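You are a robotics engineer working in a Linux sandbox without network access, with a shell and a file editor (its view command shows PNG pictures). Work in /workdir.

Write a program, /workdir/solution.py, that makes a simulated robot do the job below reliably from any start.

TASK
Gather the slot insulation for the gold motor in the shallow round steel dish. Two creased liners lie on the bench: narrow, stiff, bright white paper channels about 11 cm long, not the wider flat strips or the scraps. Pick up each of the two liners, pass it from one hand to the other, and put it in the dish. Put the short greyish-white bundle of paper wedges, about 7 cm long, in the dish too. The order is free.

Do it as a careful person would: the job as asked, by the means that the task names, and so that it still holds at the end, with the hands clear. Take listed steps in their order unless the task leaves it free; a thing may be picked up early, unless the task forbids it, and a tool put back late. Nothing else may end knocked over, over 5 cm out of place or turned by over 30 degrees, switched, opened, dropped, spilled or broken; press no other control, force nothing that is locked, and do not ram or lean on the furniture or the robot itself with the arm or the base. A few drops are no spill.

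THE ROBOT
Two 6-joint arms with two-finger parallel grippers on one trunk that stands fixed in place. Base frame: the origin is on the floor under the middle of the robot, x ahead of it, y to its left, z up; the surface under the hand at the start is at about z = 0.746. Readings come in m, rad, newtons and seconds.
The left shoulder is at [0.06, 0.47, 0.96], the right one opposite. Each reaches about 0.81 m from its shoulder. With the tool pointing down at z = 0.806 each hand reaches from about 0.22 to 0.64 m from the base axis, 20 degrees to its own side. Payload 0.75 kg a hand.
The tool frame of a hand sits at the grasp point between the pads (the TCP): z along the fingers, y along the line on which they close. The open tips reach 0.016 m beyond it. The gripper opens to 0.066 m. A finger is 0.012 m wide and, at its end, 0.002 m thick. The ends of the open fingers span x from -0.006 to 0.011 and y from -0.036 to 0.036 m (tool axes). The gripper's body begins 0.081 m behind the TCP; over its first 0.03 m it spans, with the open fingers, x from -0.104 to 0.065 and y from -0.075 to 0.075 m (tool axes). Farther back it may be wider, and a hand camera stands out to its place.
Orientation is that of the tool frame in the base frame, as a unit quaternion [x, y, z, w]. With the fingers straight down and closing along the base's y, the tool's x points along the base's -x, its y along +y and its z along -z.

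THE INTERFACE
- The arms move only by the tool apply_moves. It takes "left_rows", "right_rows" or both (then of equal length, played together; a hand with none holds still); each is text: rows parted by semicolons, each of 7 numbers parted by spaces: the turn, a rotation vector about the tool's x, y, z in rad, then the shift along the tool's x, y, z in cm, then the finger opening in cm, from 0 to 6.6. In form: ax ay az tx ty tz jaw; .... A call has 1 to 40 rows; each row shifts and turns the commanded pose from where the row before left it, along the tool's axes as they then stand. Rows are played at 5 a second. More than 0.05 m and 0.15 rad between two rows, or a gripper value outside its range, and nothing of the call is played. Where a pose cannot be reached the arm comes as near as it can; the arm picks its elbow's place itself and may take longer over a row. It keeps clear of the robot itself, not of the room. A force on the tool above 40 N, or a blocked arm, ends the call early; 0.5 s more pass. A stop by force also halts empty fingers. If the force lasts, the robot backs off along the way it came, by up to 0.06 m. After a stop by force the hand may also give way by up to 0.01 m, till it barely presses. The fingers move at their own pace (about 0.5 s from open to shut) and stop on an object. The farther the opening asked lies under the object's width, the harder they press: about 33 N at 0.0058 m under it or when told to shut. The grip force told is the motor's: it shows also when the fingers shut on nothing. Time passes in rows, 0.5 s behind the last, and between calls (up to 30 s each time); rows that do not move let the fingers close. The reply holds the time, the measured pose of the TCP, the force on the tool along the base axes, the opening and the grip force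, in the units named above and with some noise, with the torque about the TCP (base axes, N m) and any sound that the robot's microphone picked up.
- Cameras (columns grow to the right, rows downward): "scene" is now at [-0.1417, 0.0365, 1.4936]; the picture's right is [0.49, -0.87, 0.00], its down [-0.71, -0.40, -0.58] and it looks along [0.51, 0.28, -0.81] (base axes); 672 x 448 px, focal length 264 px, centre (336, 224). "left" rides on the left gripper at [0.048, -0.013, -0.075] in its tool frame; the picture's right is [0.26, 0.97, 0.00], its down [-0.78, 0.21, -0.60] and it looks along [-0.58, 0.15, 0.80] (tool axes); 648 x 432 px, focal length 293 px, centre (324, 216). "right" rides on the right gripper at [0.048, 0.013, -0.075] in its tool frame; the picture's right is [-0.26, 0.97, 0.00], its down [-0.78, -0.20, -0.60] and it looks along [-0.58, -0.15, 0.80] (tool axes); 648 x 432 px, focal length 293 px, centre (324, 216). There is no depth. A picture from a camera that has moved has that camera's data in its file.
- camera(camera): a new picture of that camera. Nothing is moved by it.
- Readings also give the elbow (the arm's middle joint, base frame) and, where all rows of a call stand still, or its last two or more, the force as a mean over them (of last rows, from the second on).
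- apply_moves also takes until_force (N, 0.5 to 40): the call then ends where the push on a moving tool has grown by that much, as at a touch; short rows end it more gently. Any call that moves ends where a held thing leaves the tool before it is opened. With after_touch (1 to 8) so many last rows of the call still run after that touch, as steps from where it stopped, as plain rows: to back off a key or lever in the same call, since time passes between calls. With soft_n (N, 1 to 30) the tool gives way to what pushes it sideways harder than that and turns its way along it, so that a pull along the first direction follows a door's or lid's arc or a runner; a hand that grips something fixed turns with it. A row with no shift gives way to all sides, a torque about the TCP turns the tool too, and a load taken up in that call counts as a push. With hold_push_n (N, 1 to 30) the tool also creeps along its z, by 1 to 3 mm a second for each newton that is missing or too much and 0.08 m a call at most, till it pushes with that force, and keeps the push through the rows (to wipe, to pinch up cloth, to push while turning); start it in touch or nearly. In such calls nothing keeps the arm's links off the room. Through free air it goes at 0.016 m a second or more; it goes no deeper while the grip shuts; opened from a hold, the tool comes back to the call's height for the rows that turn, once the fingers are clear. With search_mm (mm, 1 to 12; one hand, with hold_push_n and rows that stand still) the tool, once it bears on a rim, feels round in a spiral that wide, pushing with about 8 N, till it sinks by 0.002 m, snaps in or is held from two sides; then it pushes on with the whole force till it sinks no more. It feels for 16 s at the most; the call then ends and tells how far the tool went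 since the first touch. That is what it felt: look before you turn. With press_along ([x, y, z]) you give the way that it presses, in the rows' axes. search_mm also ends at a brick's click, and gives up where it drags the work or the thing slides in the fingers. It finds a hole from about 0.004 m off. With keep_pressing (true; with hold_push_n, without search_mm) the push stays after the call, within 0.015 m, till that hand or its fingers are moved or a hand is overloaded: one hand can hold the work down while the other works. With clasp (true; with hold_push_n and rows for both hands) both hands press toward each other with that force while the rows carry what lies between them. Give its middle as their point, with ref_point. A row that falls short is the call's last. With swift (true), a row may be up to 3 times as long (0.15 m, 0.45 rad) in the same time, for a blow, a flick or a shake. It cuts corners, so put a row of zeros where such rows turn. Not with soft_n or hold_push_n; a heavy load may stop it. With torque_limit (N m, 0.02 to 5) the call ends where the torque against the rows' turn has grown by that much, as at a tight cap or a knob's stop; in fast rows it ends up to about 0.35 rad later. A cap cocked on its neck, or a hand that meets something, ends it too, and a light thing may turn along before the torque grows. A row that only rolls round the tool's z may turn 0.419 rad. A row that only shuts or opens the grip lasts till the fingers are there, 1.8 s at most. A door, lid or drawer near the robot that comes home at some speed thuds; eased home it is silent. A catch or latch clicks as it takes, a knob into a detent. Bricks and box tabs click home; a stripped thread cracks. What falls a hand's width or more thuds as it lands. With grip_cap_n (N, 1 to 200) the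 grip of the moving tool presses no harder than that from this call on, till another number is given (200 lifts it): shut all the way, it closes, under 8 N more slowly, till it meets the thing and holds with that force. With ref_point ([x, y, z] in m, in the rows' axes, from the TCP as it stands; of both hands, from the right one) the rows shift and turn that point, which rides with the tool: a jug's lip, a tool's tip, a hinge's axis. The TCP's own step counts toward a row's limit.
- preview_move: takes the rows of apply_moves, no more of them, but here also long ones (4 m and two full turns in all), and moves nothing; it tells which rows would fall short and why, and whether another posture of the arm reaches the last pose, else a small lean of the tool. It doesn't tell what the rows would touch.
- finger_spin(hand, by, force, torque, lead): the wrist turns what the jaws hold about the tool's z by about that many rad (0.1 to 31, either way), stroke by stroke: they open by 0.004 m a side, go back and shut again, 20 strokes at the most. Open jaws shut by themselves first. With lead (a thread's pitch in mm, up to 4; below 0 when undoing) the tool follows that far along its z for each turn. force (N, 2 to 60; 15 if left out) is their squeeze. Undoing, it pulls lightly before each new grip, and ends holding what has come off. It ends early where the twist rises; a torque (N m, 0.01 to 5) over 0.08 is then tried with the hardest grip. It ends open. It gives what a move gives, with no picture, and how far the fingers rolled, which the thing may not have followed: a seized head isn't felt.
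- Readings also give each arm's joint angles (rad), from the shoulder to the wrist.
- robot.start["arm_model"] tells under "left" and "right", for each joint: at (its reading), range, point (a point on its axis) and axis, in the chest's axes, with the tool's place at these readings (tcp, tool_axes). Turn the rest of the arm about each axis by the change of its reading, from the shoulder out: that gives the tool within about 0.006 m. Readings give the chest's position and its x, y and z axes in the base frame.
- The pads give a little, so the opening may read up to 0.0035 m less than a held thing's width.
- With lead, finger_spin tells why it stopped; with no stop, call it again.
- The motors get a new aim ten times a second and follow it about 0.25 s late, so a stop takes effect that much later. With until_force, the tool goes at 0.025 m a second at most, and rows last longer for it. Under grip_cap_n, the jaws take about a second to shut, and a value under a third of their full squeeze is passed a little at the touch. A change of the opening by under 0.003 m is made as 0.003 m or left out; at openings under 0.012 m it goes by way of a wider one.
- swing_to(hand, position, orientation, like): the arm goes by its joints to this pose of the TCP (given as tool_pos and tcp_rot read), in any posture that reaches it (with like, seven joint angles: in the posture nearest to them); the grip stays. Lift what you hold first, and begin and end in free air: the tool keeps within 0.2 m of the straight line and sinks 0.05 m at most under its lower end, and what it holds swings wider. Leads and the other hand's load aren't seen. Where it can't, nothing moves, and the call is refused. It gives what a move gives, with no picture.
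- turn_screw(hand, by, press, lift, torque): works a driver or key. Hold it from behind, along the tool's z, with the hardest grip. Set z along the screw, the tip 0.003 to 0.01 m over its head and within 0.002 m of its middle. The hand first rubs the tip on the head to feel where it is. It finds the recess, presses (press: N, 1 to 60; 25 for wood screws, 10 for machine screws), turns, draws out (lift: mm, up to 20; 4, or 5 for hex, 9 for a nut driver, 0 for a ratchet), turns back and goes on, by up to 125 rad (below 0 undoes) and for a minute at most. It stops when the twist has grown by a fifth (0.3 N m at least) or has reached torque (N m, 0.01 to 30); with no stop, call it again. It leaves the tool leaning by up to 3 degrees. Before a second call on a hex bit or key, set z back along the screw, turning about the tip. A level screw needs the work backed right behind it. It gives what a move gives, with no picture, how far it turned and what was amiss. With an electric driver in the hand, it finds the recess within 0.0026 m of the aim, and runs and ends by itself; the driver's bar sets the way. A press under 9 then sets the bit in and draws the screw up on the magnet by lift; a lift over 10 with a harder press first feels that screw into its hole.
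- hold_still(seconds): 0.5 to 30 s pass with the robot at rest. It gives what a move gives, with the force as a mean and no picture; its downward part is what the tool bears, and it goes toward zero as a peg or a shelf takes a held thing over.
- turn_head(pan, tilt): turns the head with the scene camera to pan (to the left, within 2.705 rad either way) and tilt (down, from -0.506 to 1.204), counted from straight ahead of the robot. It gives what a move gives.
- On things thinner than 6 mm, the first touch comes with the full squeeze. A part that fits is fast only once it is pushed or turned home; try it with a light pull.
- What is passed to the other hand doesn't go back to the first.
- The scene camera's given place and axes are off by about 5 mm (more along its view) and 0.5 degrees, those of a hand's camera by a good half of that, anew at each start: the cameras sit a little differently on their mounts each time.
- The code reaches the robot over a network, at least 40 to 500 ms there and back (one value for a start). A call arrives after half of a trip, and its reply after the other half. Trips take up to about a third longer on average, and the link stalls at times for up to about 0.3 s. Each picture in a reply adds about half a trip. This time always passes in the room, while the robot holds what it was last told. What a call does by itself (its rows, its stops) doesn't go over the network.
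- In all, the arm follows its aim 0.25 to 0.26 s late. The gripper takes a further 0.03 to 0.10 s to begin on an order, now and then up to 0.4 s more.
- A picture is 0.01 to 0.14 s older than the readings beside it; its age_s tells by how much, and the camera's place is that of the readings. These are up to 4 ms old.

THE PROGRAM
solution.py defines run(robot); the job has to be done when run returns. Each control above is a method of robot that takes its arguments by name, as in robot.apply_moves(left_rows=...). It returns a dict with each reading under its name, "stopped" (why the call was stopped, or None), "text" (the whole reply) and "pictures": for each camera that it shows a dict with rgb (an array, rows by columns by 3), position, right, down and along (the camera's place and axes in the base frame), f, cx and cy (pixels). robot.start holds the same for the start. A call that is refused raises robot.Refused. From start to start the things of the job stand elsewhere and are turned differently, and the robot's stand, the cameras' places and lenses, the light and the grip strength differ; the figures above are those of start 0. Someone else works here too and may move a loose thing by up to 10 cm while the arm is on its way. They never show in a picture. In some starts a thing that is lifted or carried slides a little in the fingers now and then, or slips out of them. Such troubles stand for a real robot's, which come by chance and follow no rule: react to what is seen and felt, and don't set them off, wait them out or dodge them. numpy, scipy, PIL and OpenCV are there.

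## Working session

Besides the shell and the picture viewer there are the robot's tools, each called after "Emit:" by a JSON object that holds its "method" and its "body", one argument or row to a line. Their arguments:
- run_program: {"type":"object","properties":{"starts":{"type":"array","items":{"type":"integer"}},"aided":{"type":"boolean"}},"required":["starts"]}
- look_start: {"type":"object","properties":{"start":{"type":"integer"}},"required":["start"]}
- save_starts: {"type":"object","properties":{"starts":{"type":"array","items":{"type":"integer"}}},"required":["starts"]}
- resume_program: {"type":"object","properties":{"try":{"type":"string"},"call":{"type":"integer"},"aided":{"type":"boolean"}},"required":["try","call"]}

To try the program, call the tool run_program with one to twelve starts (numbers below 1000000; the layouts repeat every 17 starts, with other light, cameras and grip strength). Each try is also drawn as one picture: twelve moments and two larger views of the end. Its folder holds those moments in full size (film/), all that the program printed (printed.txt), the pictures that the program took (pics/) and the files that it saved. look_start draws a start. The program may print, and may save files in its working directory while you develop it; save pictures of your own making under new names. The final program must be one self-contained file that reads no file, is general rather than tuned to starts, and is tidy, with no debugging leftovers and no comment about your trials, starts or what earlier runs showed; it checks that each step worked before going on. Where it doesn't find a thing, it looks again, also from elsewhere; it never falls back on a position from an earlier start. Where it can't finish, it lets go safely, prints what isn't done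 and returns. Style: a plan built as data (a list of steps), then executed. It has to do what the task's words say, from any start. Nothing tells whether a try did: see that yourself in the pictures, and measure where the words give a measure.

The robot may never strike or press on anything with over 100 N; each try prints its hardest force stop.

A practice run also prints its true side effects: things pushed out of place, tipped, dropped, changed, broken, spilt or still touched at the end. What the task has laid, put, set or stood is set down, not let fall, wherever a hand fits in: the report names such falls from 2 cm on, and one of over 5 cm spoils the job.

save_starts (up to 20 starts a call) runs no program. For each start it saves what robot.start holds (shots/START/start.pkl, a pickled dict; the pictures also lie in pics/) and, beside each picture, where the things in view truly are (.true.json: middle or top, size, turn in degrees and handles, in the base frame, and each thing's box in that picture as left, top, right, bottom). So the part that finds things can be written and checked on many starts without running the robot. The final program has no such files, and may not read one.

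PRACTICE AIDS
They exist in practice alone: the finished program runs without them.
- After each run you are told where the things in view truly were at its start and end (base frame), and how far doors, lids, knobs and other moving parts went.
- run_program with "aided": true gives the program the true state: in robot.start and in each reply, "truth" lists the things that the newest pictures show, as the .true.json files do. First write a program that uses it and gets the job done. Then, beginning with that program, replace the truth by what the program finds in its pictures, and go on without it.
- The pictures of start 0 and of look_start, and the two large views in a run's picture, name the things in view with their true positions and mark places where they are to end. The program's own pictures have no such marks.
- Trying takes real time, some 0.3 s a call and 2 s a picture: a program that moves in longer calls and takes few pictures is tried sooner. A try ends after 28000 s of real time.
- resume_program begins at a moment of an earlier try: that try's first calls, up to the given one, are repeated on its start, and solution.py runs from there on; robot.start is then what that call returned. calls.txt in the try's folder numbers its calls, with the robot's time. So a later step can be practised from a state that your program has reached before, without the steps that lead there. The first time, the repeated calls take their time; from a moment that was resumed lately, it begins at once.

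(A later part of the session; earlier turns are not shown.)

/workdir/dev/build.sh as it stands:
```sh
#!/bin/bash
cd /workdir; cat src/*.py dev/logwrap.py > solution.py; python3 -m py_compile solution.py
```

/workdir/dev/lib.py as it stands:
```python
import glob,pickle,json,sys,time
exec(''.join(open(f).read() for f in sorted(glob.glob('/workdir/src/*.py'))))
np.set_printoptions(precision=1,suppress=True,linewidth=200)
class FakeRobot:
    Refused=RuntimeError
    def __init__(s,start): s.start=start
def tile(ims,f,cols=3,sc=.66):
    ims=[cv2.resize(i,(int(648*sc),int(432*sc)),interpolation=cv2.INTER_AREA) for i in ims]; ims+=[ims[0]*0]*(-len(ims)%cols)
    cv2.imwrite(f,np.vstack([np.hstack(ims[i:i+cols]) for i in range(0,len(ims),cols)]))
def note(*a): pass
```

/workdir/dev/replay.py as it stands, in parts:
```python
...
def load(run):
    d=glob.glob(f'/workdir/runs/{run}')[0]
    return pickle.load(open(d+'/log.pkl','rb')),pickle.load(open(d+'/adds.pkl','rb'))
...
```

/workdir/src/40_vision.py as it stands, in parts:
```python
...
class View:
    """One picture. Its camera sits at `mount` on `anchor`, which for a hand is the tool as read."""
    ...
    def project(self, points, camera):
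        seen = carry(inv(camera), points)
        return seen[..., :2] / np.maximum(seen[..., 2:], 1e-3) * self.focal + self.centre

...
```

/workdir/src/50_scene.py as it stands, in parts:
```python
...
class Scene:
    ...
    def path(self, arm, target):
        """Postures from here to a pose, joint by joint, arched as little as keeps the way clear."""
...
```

```bash
cd /workdir && ls runs/014_start17/pics | grep scene.png; python3 - <<'E'
import sys; sys.path.insert(0,'dev')
from lib import *
ims=[]
for s in(17,23):
    for n,k,r in pickle.load(open(f'runs/014_start{s}/log.pkl','rb')):
        if n=='camera':
            v=View(r['pictures']['scene']);im=v.rgb[...,::-1].astype(np.uint8).copy()
            for p in v.project(np.linspace((.18,-.6,.835),(.18,.6,.835),25),v.camera): cv2.circle(im,tuple(p.round().astype(int)),1,(0,0,255),-1)
            for y in(.47,-.47):
                a=np.linspace(-1.4,1.4,60)
                for p in v.project(np.c_[.06+.68*np.cos(a),y+.68*np.sin(a),.76+0*a],v.camera).clip(-999,999): cv2.circle(im,tuple(p.round().astype(int)),1,(0,255,255),-1)
            ims.append(im)
tile([ims[i] for i in(2,0,1,5,3,4)],'pics/v.png',3,.85)
E
```

```text
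000_scene.png
005_scene.png
007_scene.png
009_scene.png
```

View /workdir/pics/v.png

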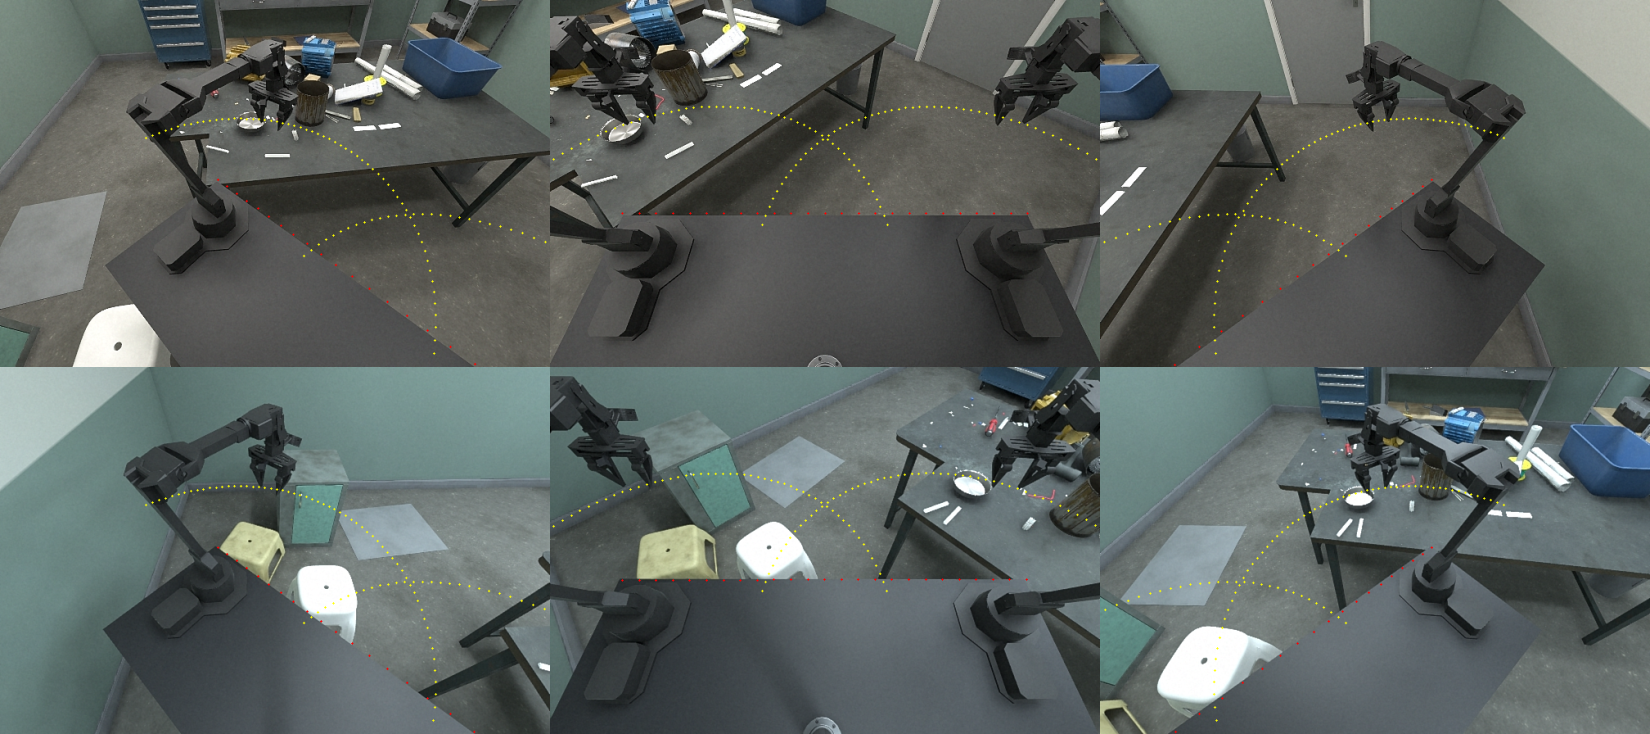

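```bash
cd /workdir && dev/build.sh; grep -h touch runs/010*/notes.txt | sed 's/.*touch//; s/grip.*//' | paste - - - - - - -;  grep -h placed runs/010*/notes.txt | sed 's/.*placed//; s/\] \[.*/]/' | paste - - -; grep -hc ' NO ' runs/010*/notes.txt | paste -s
```

```text
 [-0.3  1.3 -2.8] 	 [-0.1 -0.1 -1.7] 	 [ 1.2  0.5 -2.9] 	 [-1.8 -0.8 -6. ] 	 [ 0.6 -0.5 -2.9] 	 [ 0.  -0.4 -1.3] 	 [-0.2  0.3 -3. ] 
 [-1.4  0.6 -4.3] 	 [-1.2 -0.2 -1.6] 	 [-0.2  0.1 -2. ] 	 [ 0.6  0.8 -3.5] 	 [-1.2 -1.5 -2.9] 	 [ 0.5  0.6 -0.7] 	 [ 0.8  0.1 -2.3] 
 [-0.3 -0.1 -2.5] 	 [ 0.5  1.2 -3.7] 	 [ 1.   1.6 -3.6] 	 [-0.7  0.5 -2.5] 	 [1.6 0.7 0.4] 	 [ 0.   1.1 -1.2] 	 [-2.4  0.4 -4.4] 
 [ 0.9  0.8 -0.8] 	 [-0.6  1.6 -1.5] 	 [-1.4  3.7 -8.2] 				
 [ 8.3 -9.5 -9.6] wanted [  6.  -10.4  -3.7]	 [-5.8 11.  -8.3] wanted [-6.  10.4 -3.7]	 [  0.7   0.4 -11.8] wanted [  0.    0.  -14.4]
 [-6.5 -9.6 -9.9] wanted [-9.2 -7.7 -3.7]	 [  9.6   6.5 -10.8] wanted [ 9.2  7.7 -3.7]	 [ 2.2 -1.7 -8.6] wanted [  0.    0.  -14.4]
 [ -3.6 -11.3 -16.5] wanted [ -6.  -10.4  -3.7]	 [  7.8   9.2 -10.6] wanted [ 6.  10.4 -3.7]	 [ 1.1 -0.8 -7.1] wanted [  0.    0.  -14.4]
 [  7.5  -8.9 -10.2] wanted [  6.  -10.4  -3.7]	 [-2.9 12.4 -9.3] wanted [-6.  10.4 -3.7]	 [  1.5   0.8 -12.5] wanted [  0.    0.  -14.4]
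 [  9.7   6.5 -10. ] wanted [ 7.7  9.2 -3.7]	 [ -7.1  -9.7 -18.1] wanted [-7.7 -9.2 -3.7]	 [  1.6  -1.4 -12.9] wanted [  0.    0.  -14.4]
 [ 10.3   8.  -11.3] wanted [ 7.7  9.2 -3.7]	 [ -0.9  -0.3 -16.9] wanted [  0.    0.  -11.1]	 [  0.4  -2.2 -13.7] wanted [  0.    0.  -21.8]
2	2	2	2	2	2
```

Emit:
{"method": "run_program", "body": {
  "starts": [18,21,22,26,27,28,32,42]
}}

```text
start 18: the program ran to its end; ended at 264 s after 154 calls; force stops 0; side effects: none; picture: runs/015_start18/film.png
truly, at the start (base frame, m): creased slot liner middle [0.387, 0.096, 0.757], turned -20.0 degrees; steel parts dish middle [0.531, -0.024, 0.774], turned -94.0 degrees; creased slot liner middle [0.292, -0.048, 0.757], turned -61.0 degrees; short wedge bundle middle [0.415, -0.241, 0.76], turned 83.0 degrees; open varnish can middle [0.547, -0.364, 0.838], turned 103.0 degrees; paper scrap middle [0.585, -0.175, 0.754], turned 83.0 degrees; paper offcut middle [0.608, -0.15, 0.753], its own corners [[0.595, -0.142, 0.753], [0.595, -0.158, 0.753], [0.621, -0.157, 0.753], [0.62, -0.141, 0.753]], 100% lying open; red wire offcut middle [0.629, -0.233, 0.755], turned 83.0 degrees
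truly, at the end (base frame, m): creased slot liner middle [0.541, -0.032, 0.77], turned 131.0 degrees; steel parts dish middle [0.531, -0.024, 0.774], turned -94.0 degrees; creased slot liner middle [0.526, -0.013, 0.77], turned 130.0 degrees; short wedge bundle middle [0.525, -0.031, 0.781], turned 131.0 degrees; open varnish can middle [0.547, -0.364, 0.838], turned 103.0 degrees; flat liner blank middle [0.389, -0.605, 0.754], its own corners [[0.415, -0.553, 0.753], [0.381, -0.547, 0.753], [0.364, -0.658, 0.753], [0.398, -0.663, 0.753]], 100% lying open; white wire offcut middle [0.508, -0.481, 0.755], turned 83.0 degrees; wooden tamping stick middle [0.501, -0.616, 0.76], turned 68.0 degrees; flat steel bar middle [0.569, -0.471, 0.758], turned 137.0 degrees; flat liner blank middle [0.374, -0.739, 0.754], its own corners [[0.394, -0.685, 0.753], [0.36, -0.682, 0.753], [0.353, -0.794, 0.753], [0.387, -0.796, 0.753]], 100% lying open
Both liners and the wedge bundle are in the dish.

start 21: the program ran to its end; ended at 302 s after 179 calls; force stops 0; side effects: none; picture: runs/015_start21/film.png
truly, at the start (base frame, m): creased slot liner middle [0.241, 0.123, 0.749], turned -5.0 degrees; steel parts dish middle [0.473, 0.001, 0.766], turned 161.0 degrees; creased slot liner middle [0.238, -0.048, 0.749], turned 77.0 degrees; short wedge bundle middle [0.432, -0.173, 0.752], turned 91.0 degrees; paper scrap middle [0.507, 0.193, 0.746], turned 91.0 degrees; open varnish can middle [0.58, -0.276, 0.83], turned 111.0 degrees; paper scrap middle [0.591, -0.084, 0.746], turned 91.0 degrees; paper offcut middle [0.61, -0.055, 0.746], its own corners [[0.596, -0.049, 0.745], [0.599, -0.065, 0.745], [0.624, -0.061, 0.745], [0.621, -0.045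, 0.745]], 100% lying open; red wire offcut middle [0.643, -0.135, 0.747], turned 91.0 degrees
truly, at the end (base frame, m): creased slot liner middle [0.469, 0.008, 0.768], turned 140.0 degrees; steel parts dish middle [0.473, 0.001, 0.766], turned 161.0 degrees; creased slot liner middle [0.487, 0.017, 0.762], turned -131.0 degrees; short wedge bundle middle [0.469, -0.002, 0.777], turned 140.0 degrees; flat liner blank middle [0.458, -0.537, 0.746], its own corners [[0.476, -0.481, 0.745], [0.442, -0.481, 0.745], [0.44, -0.593, 0.745], [0.474, -0.593, 0.746]], 100% lying open; wooden tamping stick middle [0.57, -0.532, 0.752], turned 76.0 degrees; flat liner blank middle [0.461, -0.672, 0.746], its own corners [[0.474, -0.615, 0.745], [0.44, -0.618, 0.745], [0.448, -0.729, 0.745], [0.482, -0.727, 0.745]], 100% lying open; white wire offcut middle [0.558, -0.397, 0.747], turned 91.0 degrees; open varnish can middle [0.58, -0.276, 0.83], turned 111.0 degrees; flat steel bar middle [0.617, -0.378, 0.751], turned 145.0 degrees
Setback in hand_over: the liner is not where the right hand looked for it
Both liners and the wedge bundle are in the dish.

start 22: the program ran to its end; ended at 304 s after 167 calls; force stops 0; side effects: none; picture: runs/015_start22/film.png
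truly, at the start (base frame, m): creased slot liner middle [0.407, 0.019, 0.763], turned -64.0 degrees; steel parts dish middle [0.578, -0.018, 0.78], turned -92.0 degrees; creased slot liner middle [0.352, -0.142, 0.763], turned -137.0 degrees; short wedge bundle middle [0.563, -0.22, 0.766], turned 95.0 degrees
truly, at the end (base frame, m): creased slot liner middle [0.573, -0.011, 0.776], turned -41.0 degrees; steel parts dish middle [0.579, -0.018, 0.78], turned -92.0 degrees; creased slot liner middle [0.591, -0.024, 0.776], turned -37.0 degrees; short wedge bundle middle [0.567, -0.019, 0.787], turned 112.0 degrees; flat liner blank middle [0.61, -0.582, 0.76], its own corners [[0.624, -0.526, 0.759], [0.59, -0.527, 0.759], [0.595, -0.639, 0.759], [0.629, -0.638, 0.759]], 100% lying open
Both liners and the wedge bundle are in the dish.

start 26: the program ran to its end; ended at 248 s after 145 calls; force stops 0; side effects: liner is still touched; picture: runs/015_start26/film.png
truly, at the start (base frame, m): creased slot liner middle [0.423, 0.225, 0.751], turned -116.0 degrees; steel parts dish middle [0.43, 0.014, 0.768], turned 16.0 degrees; creased slot liner middle [0.26, -0.029, 0.751], turned 60.0 degrees; short wedge bundle middle [0.422, -0.137, 0.754], turned 89.0 degrees; open varnish can middle [0.564, -0.247, 0.832], turned 109.0 degrees; paper scrap middle [0.585, -0.056, 0.748], turned 89.0 degrees; paper offcut middle [0.605, -0.028, 0.747], its own corners [[0.591, -0.022, 0.747], [0.593, -0.038, 0.747], [0.618, -0.035, 0.747], [0.616, -0.019, 0.747]], 100% lying open; red wire offcut middle [0.634, -0.109, 0.749], turned 89.0 degrees; white wire offcut middle [0.537, -0.367, 0.748], turned 89.0 degrees; flat steel bar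 middle [0.597, -0.351, 0.752], turned 143.0 degrees
truly, at the end (base frame, m): creased slot liner middle [0.438, 0.009, 0.764], turned -46.0 degrees; steel parts dish middle [0.431, 0.014, 0.768], turned 16.0 degrees; creased slot liner middle [0.272, 0.0, 0.96], turned 118.0 degrees; short wedge bundle middle [0.422, -0.137, 0.754], turned 89.0 degrees; flat liner blank middle [0.431, -0.503, 0.748], its own corners [[0.451, -0.448, 0.747], [0.417, -0.446, 0.747], [0.411, -0.558, 0.747], [0.445, -0.559, 0.747]], 100% lying open; flat liner blank middle [0.428, -0.638, 0.748], its own corners [[0.443, -0.581, 0.747], [0.409, -0.582, 0.747], [0.413, -0.694, 0.747], [0.447, -0.693, 0.747]], 100% lying open; wooden tamping stick middle [0.543, -0.502, 0.754], turned 73.0 degrees; paper offcut middle [0.605, -0.028, 0.747], its own corners [[0.591, -0.022, 0.747], [0.593, -0.038, 0.747], [0.618, -0.035, 0.747], [0.616, -0.019, 0.747]], 100% lying open; white wire offcut middle [0.537, -0.367, 0.748], turned 89.0 degrees; open varnish can middle [0.564, -0.247, 0.832], turned 109.0 degrees; red wire offcut middle [0.634, -0.109, 0.749], turned 89.0 degrees; flat steel bar middle [0.597, -0.351, 0.752], turned 143.0 degrees
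Setback in put_in_dish: the left hand does not reach that far
Setback in put_in_dish: the left hand does not reach that far
Setback in put_in_dish: the left hand does not reach that far
Setback in put_in_dish: the left hand does not reach that far
Setback in put_in_dish: the left hand does not reach that far
Setback in put_in_dish: the left hand does not reach that far
Setback in put_in_dish: the left hand does not reach that far
Setback in put_in_dish: the left hand does not reach that far
Setback in put_in_dish: the left hand does not reach that far
Setback in put_in_dish: the left hand does not reach that far
Setback in put_in_dish: the left hand does not reach that far
Setback in put_in_dish: the left hand does not reach that far
Not in the dish: liner, wedge bundle.

start 27: the program ran to its end; ended at 307 s after 158 calls; force stops 0; side effects: none; picture: runs/015_start27/film.png
truly, at the start (base frame, m): creased slot liner middle [0.402, 0.172, 0.758], turned -133.0 degrees; steel parts dish middle [0.571, -0.04, 0.776], turned 60.0 degrees; creased slot liner middle [0.391, -0.024, 0.758], turned -110.0 degrees; short wedge bundle middle [0.423, -0.22, 0.762], turned 84.0 degrees; paper scrap middle [0.547, 0.132, 0.756], turned 84.0 degrees; paper scrap middle [0.591, 0.321, 0.756], turned 84.0 degrees; open varnish can middle [0.555, -0.343, 0.84], turned 104.0 degrees; paper scrap middle [0.593, -0.154, 0.755], turned 84.0 degrees; paper offcut middle [0.615, -0.128, 0.755], its own corners [[0.602, -0.12, 0.755], [0.602, -0.136, 0.755], [0.628, -0.136, 0.755], [0.627, -0.12, 0.755]], 100% lying open; red wire offcut middle [0.637, -0.211, 0.756], turned 84.0 degrees
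truly, at the end (base frame, m): creased slot liner middle [0.581, -0.051, 0.772], turned -58.0 degrees; steel parts dish middle [0.572, -0.04, 0.776], turned 61.0 degrees; creased slot liner middle [0.567, -0.029, 0.772], turned -60.0 degrees; short wedge bundle middle [0.564, -0.05, 0.783], turned 165.0 degrees; flat liner blank middle [0.399, -0.585, 0.755], its own corners [[0.424, -0.532, 0.755], [0.391, -0.527, 0.755], [0.374, -0.638, 0.755], [0.408, -0.643, 0.755]], 100% lying open; open varnish can middle [0.555, -0.343, 0.84], turned 104.0 degrees; white wire offcut middle [0.517, -0.46, 0.756], turned 84.0 degrees; wooden tamping stick middle [0.511, -0.595, 0.762], turned 68.0 degrees; flat steel bar middle [0.578, -0.449, 0.76], turned 137.0 degrees; flat liner blank middle [0.384, -0.719, 0.755], its own corners [[0.405, -0.664, 0.755], [0.371, -0.662, 0.755], [0.364, -0.774, 0.755], [0.398, -0.776, 0.755]], 100% lying open
Both liners and the wedge bundle are in the dish.

start 28: the program ran to its end; ended at 271 s after 164 calls; force stops 0; side effects: none; picture: runs/015_start28/film.png
truly, at the start (base frame, m): creased slot liner middle [0.398, 0.083, 0.751], turned 101.0 degrees; steel parts dish middle [0.482, -0.049, 0.768], turned 80.0 degrees; creased slot liner middle [0.24, 0.034, 0.751], turned -138.0 degrees; short wedge bundle middle [0.417, -0.188, 0.754], turned 85.0 degrees; open varnish can middle [0.552, -0.308, 0.832], turned 105.0 degrees; paper scrap middle [0.586, -0.118, 0.748], turned 85.0 degrees; red wire offcut middle [0.631, -0.174, 0.749], turned 85.0 degrees; paper offcut middle [0.608, -0.092, 0.748], its own corners [[0.595, -0.084, 0.748], [0.595, -0.1, 0.748], [0.621, -0.099, 0.748], [0.62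, -0.083, 0.748]], 100% lying open; white wire offcut middle [0.516, -0.425, 0.749], turned 85.0 degrees; flat steel bar middle [0.577, -0.414, 0.753], turned 139.0 degrees; flat liner blank middle [0.401, -0.553, 0.748], its own corners [[0.425, -0.499, 0.748], [0.391, -0.495, 0.748], [0.377, -0.606, 0.748], [0.41, -0.61, 0.748]], 100% lying open
truly, at the end (base frame, m): creased slot liner middle [0.489, -0.06, 0.764], turned 123.0 degrees; steel parts dish middle [0.482, -0.049, 0.768], turned 80.0 degrees; creased slot liner middle [0.478, -0.052, 0.771], turned 40.0 degrees; short wedge bundle middle [0.47, -0.014, 0.776], turned 125.0 degrees; flat liner blank middle [0.401, -0.553, 0.748], its own corners [[0.425, -0.499, 0.748], [0.391, -0.495, 0.748], [0.377, -0.606, 0.748], [0.41, -0.61, 0.748]], 100% lying open; wooden tamping stick middle [0.513, -0.56, 0.754], turned 69.0 degrees; white wire offcut middle [0.516, -0.425, 0.749], turned 85.0 degrees; open varnish can middle [0.552, -0.308, 0.832], turned 105.0 degrees; flat liner blank middle [0.388, -0.687, 0.748], its own corners [[0.407, -0.632, 0.748], [0.373, -0.631, 0.748], [0.369, -0.742, 0.748], [0.403, -0.744, 0.748]], 100% lying open; flat steel bar middle [0.577, -0.414, 0.753], turned 139.0 degrees; flux tin lid middle [0.619, -0.679, 0.802], turned -115.0 degrees
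Both liners and the wedge bundle are in the dish.

start 32: the program ran to its end; ended at 269 s after 160 calls; force stops 0; side effects: none; picture: runs/015_start32/film.png
truly, at the start (base frame, m): creased slot liner middle [0.391, 0.185, 0.748], turned -120.0 degrees; steel parts dish middle [0.499, 0.003, 0.765], turned -26.0 degrees; creased slot liner middle [0.355, -0.057, 0.748], turned -160.0 degrees; short wedge bundle middle [0.47, -0.162, 0.751], turned 94.0 degrees; open varnish can middle [0.623, -0.257, 0.829], turned 114.0 degrees; paper scrap middle [0.624, -0.065, 0.745], turned 94.0 degrees; red wire offcut middle [0.679, -0.113, 0.746], turned 94.0 degrees; paper offcut middle [0.641, -0.035, 0.745], its own corners [[0.627, -0.03, 0.744], [0.631, -0.046, 0.744], [0.656, -0.04, 0.744], [0.652, -0.025, 0.744]], 100% lying open; white wire offcut middle [0.607, -0.38, 0.746], turned 94.0 degrees; flat steel bar middle [0.665, -0.358, 0.75], turned 148.0 degrees; flat liner blank middle [0.515, -0.524, 0.745], its own corners [[0.529, -0.468, 0.744], [0.496, -0.469, 0.744], [0.5, -0.581, 0.744], [0.534, -0.58, 0.745]], 100% lying open
truly, at the end (base frame, m): creased slot liner middle [0.51, -0.007, 0.761], turned -44.0 degrees; steel parts dish middle [0.498, 0.001, 0.765], turned -24.0 degrees; creased slot liner middle [0.507, -0.004, 0.768], turned 40.0 degrees; short wedge bundle middle [0.493, -0.001, 0.776], turned 139.0 degrees; flat liner blank middle [0.515, -0.524, 0.745], its own corners [[0.529, -0.468, 0.744], [0.496, -0.469, 0.744], [0.5, -0.581, 0.744], [0.534, -0.58, 0.745]], 100% lying open; flat liner blank middle [0.525, -0.659, 0.745], its own corners [[0.535, -0.601, 0.744], [0.501, -0.606, 0.744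], [0.515, -0.717, 0.744], [0.549, -0.712, 0.744]], 100% lying open; wooden tamping stick middle [0.626, -0.513, 0.751], turned 79.0 degrees; white wire offcut middle [0.607, -0.38, 0.746], turned 94.0 degrees
Both liners and the wedge bundle are in the dish.

start 42: the program ran to its end; ended at 279 s after 157 calls; force stops 0; side effects: none; picture: runs/015_start42/film.png
truly, at the start (base frame, m): creased slot liner middle [0.23, 0.146, 0.746], turned -111.0 degrees; steel parts dish middle [0.458, -0.02, 0.763], turned -107.0 degrees; creased slot liner middle [0.28, 0.053, 0.746], turned 88.0 degrees; short wedge bundle middle [0.401, -0.136, 0.749], turned 86.0 degrees; open varnish can middle [0.538, -0.253, 0.827], turned 106.0 degrees; paper scrap middle [0.568, -0.063, 0.743], turned 86.0 degrees; paper offcut middle [0.589, -0.036, 0.742], its own corners [[0.576, -0.029, 0.742], [0.577, -0.045, 0.742], [0.602, -0.043, 0.742], [0.601, -0.027, 0.742]], 100% lying open; red wire offcut middle [0.615, -0.118, 0.744], turned 86.0 degrees; white wire offcut middle [0.505, -0.372, 0.743], turned 86.0 degrees; flat steel bar middle [0.566, -0.358, 0.747], turned 140.0 degrees
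truly, at the end (base frame, m): creased slot liner middle [0.455, -0.009, 0.76], turned 129.0 degrees; steel parts dish middle [0.461, -0.019, 0.763], turned -106.0 degrees; creased slot liner middle [0.471, -0.025, 0.759], turned -50.0 degrees; short wedge bundle middle [0.457, -0.017, 0.77], turned 143.0 degrees; flat liner blank middle [0.392, -0.502, 0.743], its own corners [[0.415, -0.448, 0.742], [0.381, -0.444, 0.742], [0.37, -0.555, 0.742], [0.403, -0.559, 0.742]], 100% lying open; wooden tamping stick middle [0.504, -0.507, 0.749], turned 71.0 degrees; flat liner blank middle [0.383, -0.636, 0.743], its own corners [[0.401, -0.581, 0.742], [0.367, -0.58, 0.742], [0.365, -0.692, 0.742], [0.399, -0.693, 0.742]], 100% lying open; white wire offcut middle [0.505, -0.372, 0.743], turned 86.0 degrees; open varnish can middle [0.538, -0.253, 0.827], turned 106.0 degrees; flat steel bar middle [0.566, -0.358, 0.747], turned 140.0 degrees; flux tin lid middle [0.614, -0.623, 0.797], turned -114.0 degrees; spiral notebook middle [0.662, -0.568, 0.8], turned 158.0 degrees
Both liners and the wedge bundle are in the dish.
```

```bash
cd /workdir; wc -l src/*.py dev/*.py; cat src/00_head.py src/10_geometry.py src/20_arm.py
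```

```text
    48 src/00_head.py
    67 src/10_geometry.py
   224 src/20_arm.py
    95 src/30_shapes.py
   336 src/40_vision.py
   112 src/50_scene.py
   148 src/60_choices.py
   235 src/70_steps.py
    84 src/80_plan.py
    11 dev/an1.py
    21 dev/body.py
    12 dev/calls.py
    22 dev/camerr.py
    18 dev/dishcal.py
     6 dev/ed.py
    31 dev/exp1.py
    28 dev/exp2.py
    28 dev/exp3.py
    11 dev/exp4.py
    18 dev/exp5.py
    19 dev/exp6.py
    32 dev/exp_base.py
    64 dev/exp_base2.py
    51 dev/fingfit.py
    23 dev/fingfit2.py
     7 dev/fingfit3.py
     8 dev/inhand.py
    22 dev/kin.py
    16 dev/lag.py
    24 dev/lagfit.py
    11 dev/layouts.py
    10 dev/lib.py
    48 dev/logwrap.py
    11 dev/lowers.py
     9 dev/mont.py
    11 dev/moves.py
     8 dev/ov.py
    19 dev/plate.py
    17 dev/replay.py
     9 dev/t_dish.py
    17 dev/t_mount.py
    35 dev/t_plan.py
    23 dev/t_plan2.py
    18 dev/t_survey.py
    13 dev/t_take.py
    20 dev/t_track.py
     7 dev/texts.py
    10 dev/zoom.py
  2117 total
"""Gathers two creased slot liners and a bundle of wedges in the steel dish.

The head camera finds the things. Every grasp, hand-over and set-down is then steered by fitting
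the thing's outline in the pictures of the hand that acts, since the arms' readings are only rough.
"""
from collections import Counter
from copy import deepcopy
from dataclasses import dataclass
from itertools import product
from operator import itemgetter
from typing import Callable, NamedTuple

import cv2
import numpy as np
from numpy.linalg import inv, norm
from scipy.ndimage import map_coordinates, maximum_filter1d
from scipy.optimize import least_squares
from scipy.spatial.distance import cdist
from scipy.spatial.transform import Rotation

# The robot. Lengths are in m, angles in rad, forces in N.
ROW_SHIFT, ROW_TURN, CALL_ROWS = 0.048, 0.145, 40
FULL_OPENING = 0.066
FINGER_TIP = np.array([0.0025, 0.0, 0.016])
PLATE_FRONT, PLATE_TOP, PLATE_GUARD = 0.18, 0.835, 0.004
LEAST_BEND = 0.25
FRICTION_LEAD = np.array([0.003, 0.004, 0.005, 0.004, 0.004, 0.004])
USUAL_SAG = np.array([0.0, 0.028, 0.007, 0.0, 0.0, 0.0])
MOST_LEAD = np.array([0.012, 0.085, 0.04, 0.025, 0.03, 0.025])
JOINT_SLACK = np.array([0.001, 0.001, 0.0015, 0.004, 0.003, 0.006])
TOUCH_STEP, TOUCH_FORCE, USUAL_DRAG, MOST_LAG = 0.003, 3.5, 5.5, 0.03
GRIP_FORCE = 16
TOOL_PLAY = 0.001
HOME_OFFSET = (0.27, 0.0, 0.12)
ROUGH_BENCH = 0.75
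WORK_RADIUS, FARTHEST_MOVE = 0.5, 0.22
DETOUR_COST, RETRY_COST, MOST_PLANS = 5.0, 1.5, 12
JOINT_PACE = np.array([0.05, 0.05, 0.07, 0.1, 0.09, 0.09])
CAN_DOUBT, LIGHT_ALLOWANCE, CLUTTER_HEIGHT, TRAVEL_ROOM, LIFT = 0.012, 0.008, 0.03, 0.04, 0.1

# The pictures: the least rise over two pixels at an edge, and the share of an outline that has to show.
EDGE_RISE, LEAST_SUPPORT, SURE_SUPPORT = 8, 0.55, 0.72


class Setback(Exception):
    """A step did not work out; the plan has to be made anew."""


# ---------------------------------------------------------------- geometry

def pose(position=(0, 0, 0), turn=(0, 0, 0)):
    """A 4 x 4 transform from a position and a rotation vector."""
    result = np.eye(4)
    result[:3, :3] = cv2.Rodrigues(np.array(turn, float))[0]
    result[:3, 3] = position
    return result


def frame(position, axes):
    """A 4 x 4 transform from a position and its three axes, as columns."""
    u, _, vt = np.linalg.svd(axes)
    result = pose(position)
    result[:3, :3] = u @ vt
    return result


def camera_pose(picture):
    return frame(picture["position"], np.column_stack([picture[axis] for axis in ("right", "down", "along")]))


def carry(transform, points):
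    return np.asarray(points) @ transform[:3, :3].T + transform[:3, 3]


def shifted(transform, offset):
    return pose(offset) @ transform


def raised(transform, height):
    return shifted(transform, (0, 0, height))


def turn_between(a, b):
    return Rotation.from_matrix(a[:3, :3].T @ b[:3, :3]).as_rotvec()


def gap(a, b):
    """The distance and the angle between two poses."""
    return norm(b[:3, 3] - a[:3, 3]), norm(turn_between(a, b))


def blend(a, b, share):
    return shifted(a @ pose(turn=turn_between(a, b) * share), (b[:3, 3] - a[:3, 3]) * share)


def eased(count):
    """Shares of a move, row by row, that begin and end slowly."""
    s = np.arange(1, count + 1) / count
    return s * s * (3 - 2 * s)


def lying(position, yaw):
    """The pose of a thing that lies level: x along its length, z down."""
    return pose(position, (0, 0, yaw)) @ pose(turn=(np.pi, 0, 0))


def heading(transform):
    return np.arctan2(transform[1, 0], transform[0, 0])


def box_distance(points, half):
    beyond = np.abs(points) - half
    return norm(np.maximum(beyond, 0), axis=-1) + np.minimum(beyond.max(axis=-1), 0)


# ---------------------------------------------------------------- the arms

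class Link:
    """The robot together with its newest readings."""

    def __init__(self, robot):
        self.robot = robot
        self.readings = dict(robot.start)

    def call(self, name, **arguments):
        try:
            reply = getattr(self.robot, name)(**arguments)
        except self.robot.Refused as refusal:
            raise Setback(f"{name} was refused: {refusal}") from refusal
        self.readings.update(reply)
        return reply

    def picture(self, camera):
        return self.call("camera", camera=camera)["pictures"][camera]


class Chain:
    """Kinematics of an arm. A posture is: yaw, upper arm's pitch, elbow's bend, roll, pitch, roll."""

    def __init__(self, start, side):
        model = start["arm_model"][side]
        chest = frame(start["chest position"], np.array(start["chest axes"]).T)
        points = carry(chest, model["point"])
        tool = chest @ frame(model["tcp"], np.array(model["tool_axes"]).T)
        self.shoulder = points[1]
        self.upper = norm(points[3] - points[1])
        self.fore = norm(points[5] - points[3])
        self.flange = pose((norm(tool[:3, 3] - points[5]), 0, 0), (0, np.pi / 2, 0))
        moving = [0, 1, 3, 4, 5, 6]
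        at = np.array(model["at"])[moving]
        offsets = (self.postures(tool)[int(at[4] < 0)] - at) * (0, 1, 1, 0, 0, 0)
        self.low, self.high = np.array(model["range"])[moving].T + offsets
        self.low[2] = LEAST_BEND

    def place(self, posture):
        """The tool's pose, the elbow and the wrist in a posture."""
        yaw, pitch, bend, twist, nod, roll = posture
        elbow = pose(self.shoulder, (0, 0, yaw)) @ pose(turn=(0, pitch, 0)) @ pose((self.upper, 0, 0), (0, bend, 0))
        wrist = elbow @ pose((self.fore, 0, 0), (twist, 0, 0))
        tool = wrist @ pose(turn=(0, nod, 0)) @ pose(turn=(roll, 0, 0)) @ self.flange
        return tool, elbow[:3, 3], wrist[:3, 3]

    def postures(self, tool):
        """Both elbow-up postures that give a pose, whatever the joints' ranges."""
        wrist = tool @ inv(self.flange)
        x, y, z = wrist[:3, 3] - self.shoulder
        cosine = (x * x + y * y + z * z - self.upper ** 2 - self.fore ** 2) / (2 * self.upper * self.fore)
        if abs(cosine) > 1:
            return []
        yaw, bend = np.arctan2(y, x), np.arccos(cosine)
        pitch = np.arctan2(-z, np.hypot(x, y)) - np.arctan2(self.fore * np.sin(bend), self.upper + self.fore * cosine)
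        m = (pose(turn=(0, 0, yaw)) @ pose(turn=(0, pitch + bend, 0))).T @ wrist
        nod = np.arccos(np.clip(m[0, 0], -1, 1))
        return [np.array([yaw, pitch, bend, np.arctan2(s * m[1, 0], -s * m[2, 0]), s * nod,
                          np.arctan2(s * m[0, 1], s * m[0, 2])]) for s in (1, -1)]

    @staticmethod
    def levers(posture):
        """How strongly the arm's weight bears on each joint, compared with a middling posture."""
        upper, fore = np.cos(posture[1]), np.cos(posture[1] + posture[2])
        return np.array([1, max(0.85 * upper + 0.65 * fore, 0.3), max(1.2 * fore, 0.5), 1, 1, 1])

    def spare(self, posture):
        """How far the nearest joint is from the end of its range."""
        return min((posture - self.low).min(), (self.high - posture).min())

    def solve(self, tool, near=None, spare=0.0):
        """The posture for a pose, with the forearm twisted least from `near`; None if out of reach."""
        twist = 0.0 if near is None else near[3]
        best = min(self.postures(tool), key=lambda posture: abs(posture[3] - twist), default=None)
        return best if best is not None and self.spare(best) >= spare else None


class Arm:
    """Moves one arm. Each joint trails its command by friction, so the command leads by as much."""

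    def __init__(self, link, side):
        self.link, self.side = link, side
        self.chain = Chain(link.robot.start, side)
        self.command = self.tool
        self.opening = FULL_OPENING
        self.sag = {1: np.zeros(6), -1: -USUAL_SAG}
        self.mount = inv(self.tool) @ camera_pose(link.robot.start["pictures"][side])
        self.mount_error, self.mount_support = np.zeros(3), 0.3
        self.home = lying(self.chain.shoulder + HOME_OFFSET, np.pi)
        self.drags = [USUAL_DRAG] * 2
        self.load = None

    @property
    def tool(self):
        readings = self.link.readings
        return pose(readings[f"{self.side}_tool_pos"], Rotation.from_quat(readings[f"{self.side}_tcp_rot"]).as_rotvec())

    @property
    def width(self):
        return self.link.readings[f"{self.side}_grip_width"]

    @property
    def lift(self):
        return self.link.readings[f"{self.side}_ft_force"][2]

    @property
    def posture(self):
        return self.posture_at(self.tool)

    def posture_at(self, tool):
        """The posture for a pose close by, with the wrist bent the way it is now."""
        postures = self.chain.postures(tool)
        if not postures:
            raise Setback(f"the {self.side} arm is stretched to its end")
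        return postures[int(self.link.readings[f"{self.side}_joint angles"][5] < 0)]

    def play(self, poses, **options):
        """Sends the commanded pose through these poses, one row each where a row allows it."""
        rows, ends, last = [], [], self.command
        for target in poses:
            distance, angle = gap(last, target)
            count, first = int(max(distance / ROW_SHIFT, angle / ROW_TURN)) + 1, last
            for index in range(1, count + 1):
                end = blend(first, target, index / count)
                numbers = [*turn_between(last, end), *(inv(last) @ end)[:3, 3] * 100, self.opening * 100]
                rows.append(" ".join(f"{number:.6f}" for number in numbers))
                ends.append(end)
                last = end
        for first in range(0, len(rows), CALL_ROWS):
            part = slice(first, first + CALL_ROWS)
            reply = self.link.call("apply_moves", **{f"{self.side}_rows": "; ".join(rows[part])}, **options)
            self.command = ends[part][-1]
            distance, angle = gap(self.tool, self.command)
            if reply["stopped"] or distance > 0.07 or angle > 0.2:
                self.command = self.tool
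                raise Setback(reply["stopped"] or f"the {self.side} arm fell short")

    def follow(self, postures):
        """Goes through these postures and learns how far each joint trailed."""
        begin = self.posture
        lead = np.clip(self.posture_at(self.command) - begin, -MOST_LEAD, MOST_LEAD)
        anchor, way, poses = begin, np.zeros(6), []
        for posture in postures:
            moves = np.abs(posture - anchor) > JOINT_SLACK
            way = np.where(moves, np.sign(posture - anchor), way)
            anchor = np.where(moves, posture, anchor)
            sag = np.where(way > 0, self.sag[1], self.sag[-1]) * self.chain.levers(posture)
            lead = np.where(way == 0, lead, way * FRICTION_LEAD + sag)
            poses.append(self.chain.place(posture + lead)[0])
        self.play(poses + poses[-1:])
        reached = self.posture
        short = postures[-1] - reached
        telling = (np.abs(lead + short) < MOST_LEAD) & ((np.abs(reached - begin) > 2 * JOINT_SLACK) | (way * short > 0))
        for sign, sag in self.sag.items():
            sag += 0.7 * short / self.chain.levers(reached) * (telling & (way == sign))

    def line(self, target, pace=0.025):
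        """Moves the tool straight to a pose, by about `pace` metres a row."""
        begin, postures = self.tool, [self.posture]
        distance, angle = gap(begin, target)
        for share in eased(int(max(distance / pace, angle / 0.08)) + 2):
            postures.append(self.chain.solve(blend(begin, target, share), postures[-1]))
            if postures[-1] is None:
                raise Setback(f"the {self.side} hand does not reach that far")
        self.follow(postures[1:])

    def settle(self, target, tolerance=0.002, pace=0.012):
        """Moves to a pose, and again while the readings show that it is not there."""
        for _ in range(4):
            self.line(target, pace)
            if gap(self.tool, target)[0] < tolerance:
                break

    def swing(self, target):
        """Goes to a pose given outright, after which the commanded pose is known exactly."""
        self.link.call("swing_to", hand=self.side, position=target[:3, 3].tolist(),
                       orientation=Rotation.from_matrix(target[:3, :3]).as_quat().tolist())
        self.command = target

    def sink(self, target, height):
        """Goes down to `height` over a pose. No joint turns away from that pose, as reversing is inexact."""
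        begin = self.posture
        stop, goal = (self.posture_at(raised(target, over)) for over in (height, 0))
        stop = stop.clip(np.minimum(begin, goal), np.maximum(begin, goal))
        rows = int(gap(self.tool, raised(target, height))[0] / 0.012) + 2
        self.follow([begin + share * (stop - begin) for share in eased(rows)])

    def lower(self, target):
        """Sinks in small steps to a pose, or till the hand stops following and feels more than friction."""
        lag, free_sag = 0.0, deepcopy(self.sag)
        while (height := self.tool[2, 3] - target[2, 3]) > 0.001 and lag < MOST_LAG:
            step = min(height, TOUCH_STEP)
            self.sink(raised(target, -TOUCH_STEP), height - step + TOUCH_STEP)
            sunk = height + target[2, 3] - self.tool[2, 3]
            if sunk > 0.7 * step:
                self.drags, lag, free_sag = self.drags[-8:] + [self.lift], 0.0, deepcopy(self.sag)
            elif self.lift > np.median(self.drags) + TOUCH_FORCE:
                break
            else:
                lag += step
        self.sag = free_sag
        note("lower", (self.tool - target)[:3, 3] * 1e3, "lag", lag * 1e3, "Fz", self.lift, np.median(self.drags))  #DEV

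    def grip(self, opening):
        self.opening = min(opening, FULL_OPENING)
        self.play([self.command] * 2, grip_cap_n=GRIP_FORCE)

    def holds(self, shape):
        """Whether the fingers press on something as wide as this shape."""
        pressing = self.opening == 0 and self.link.readings[f"{self.side}_grip_force"] > 1
        return pressing and -0.005 < self.width - 2 * shape.half[1] < 0.004

    def view(self, picture=None):
        """A view from the hand's camera, whose mount is measured as soon as a picture allows."""
        picture = picture or self.link.picture(self.side)
        if self.mount_support < 0.8 and self.opening == FULL_OPENING:
            error, support = measure_mount(View(picture, self), self)
            note("mount", self.side, error * 1e3, support)  #DEV
            if support > self.mount_support:
                self.mount_error, self.mount_support = error, support
        return View(picture, self)
```

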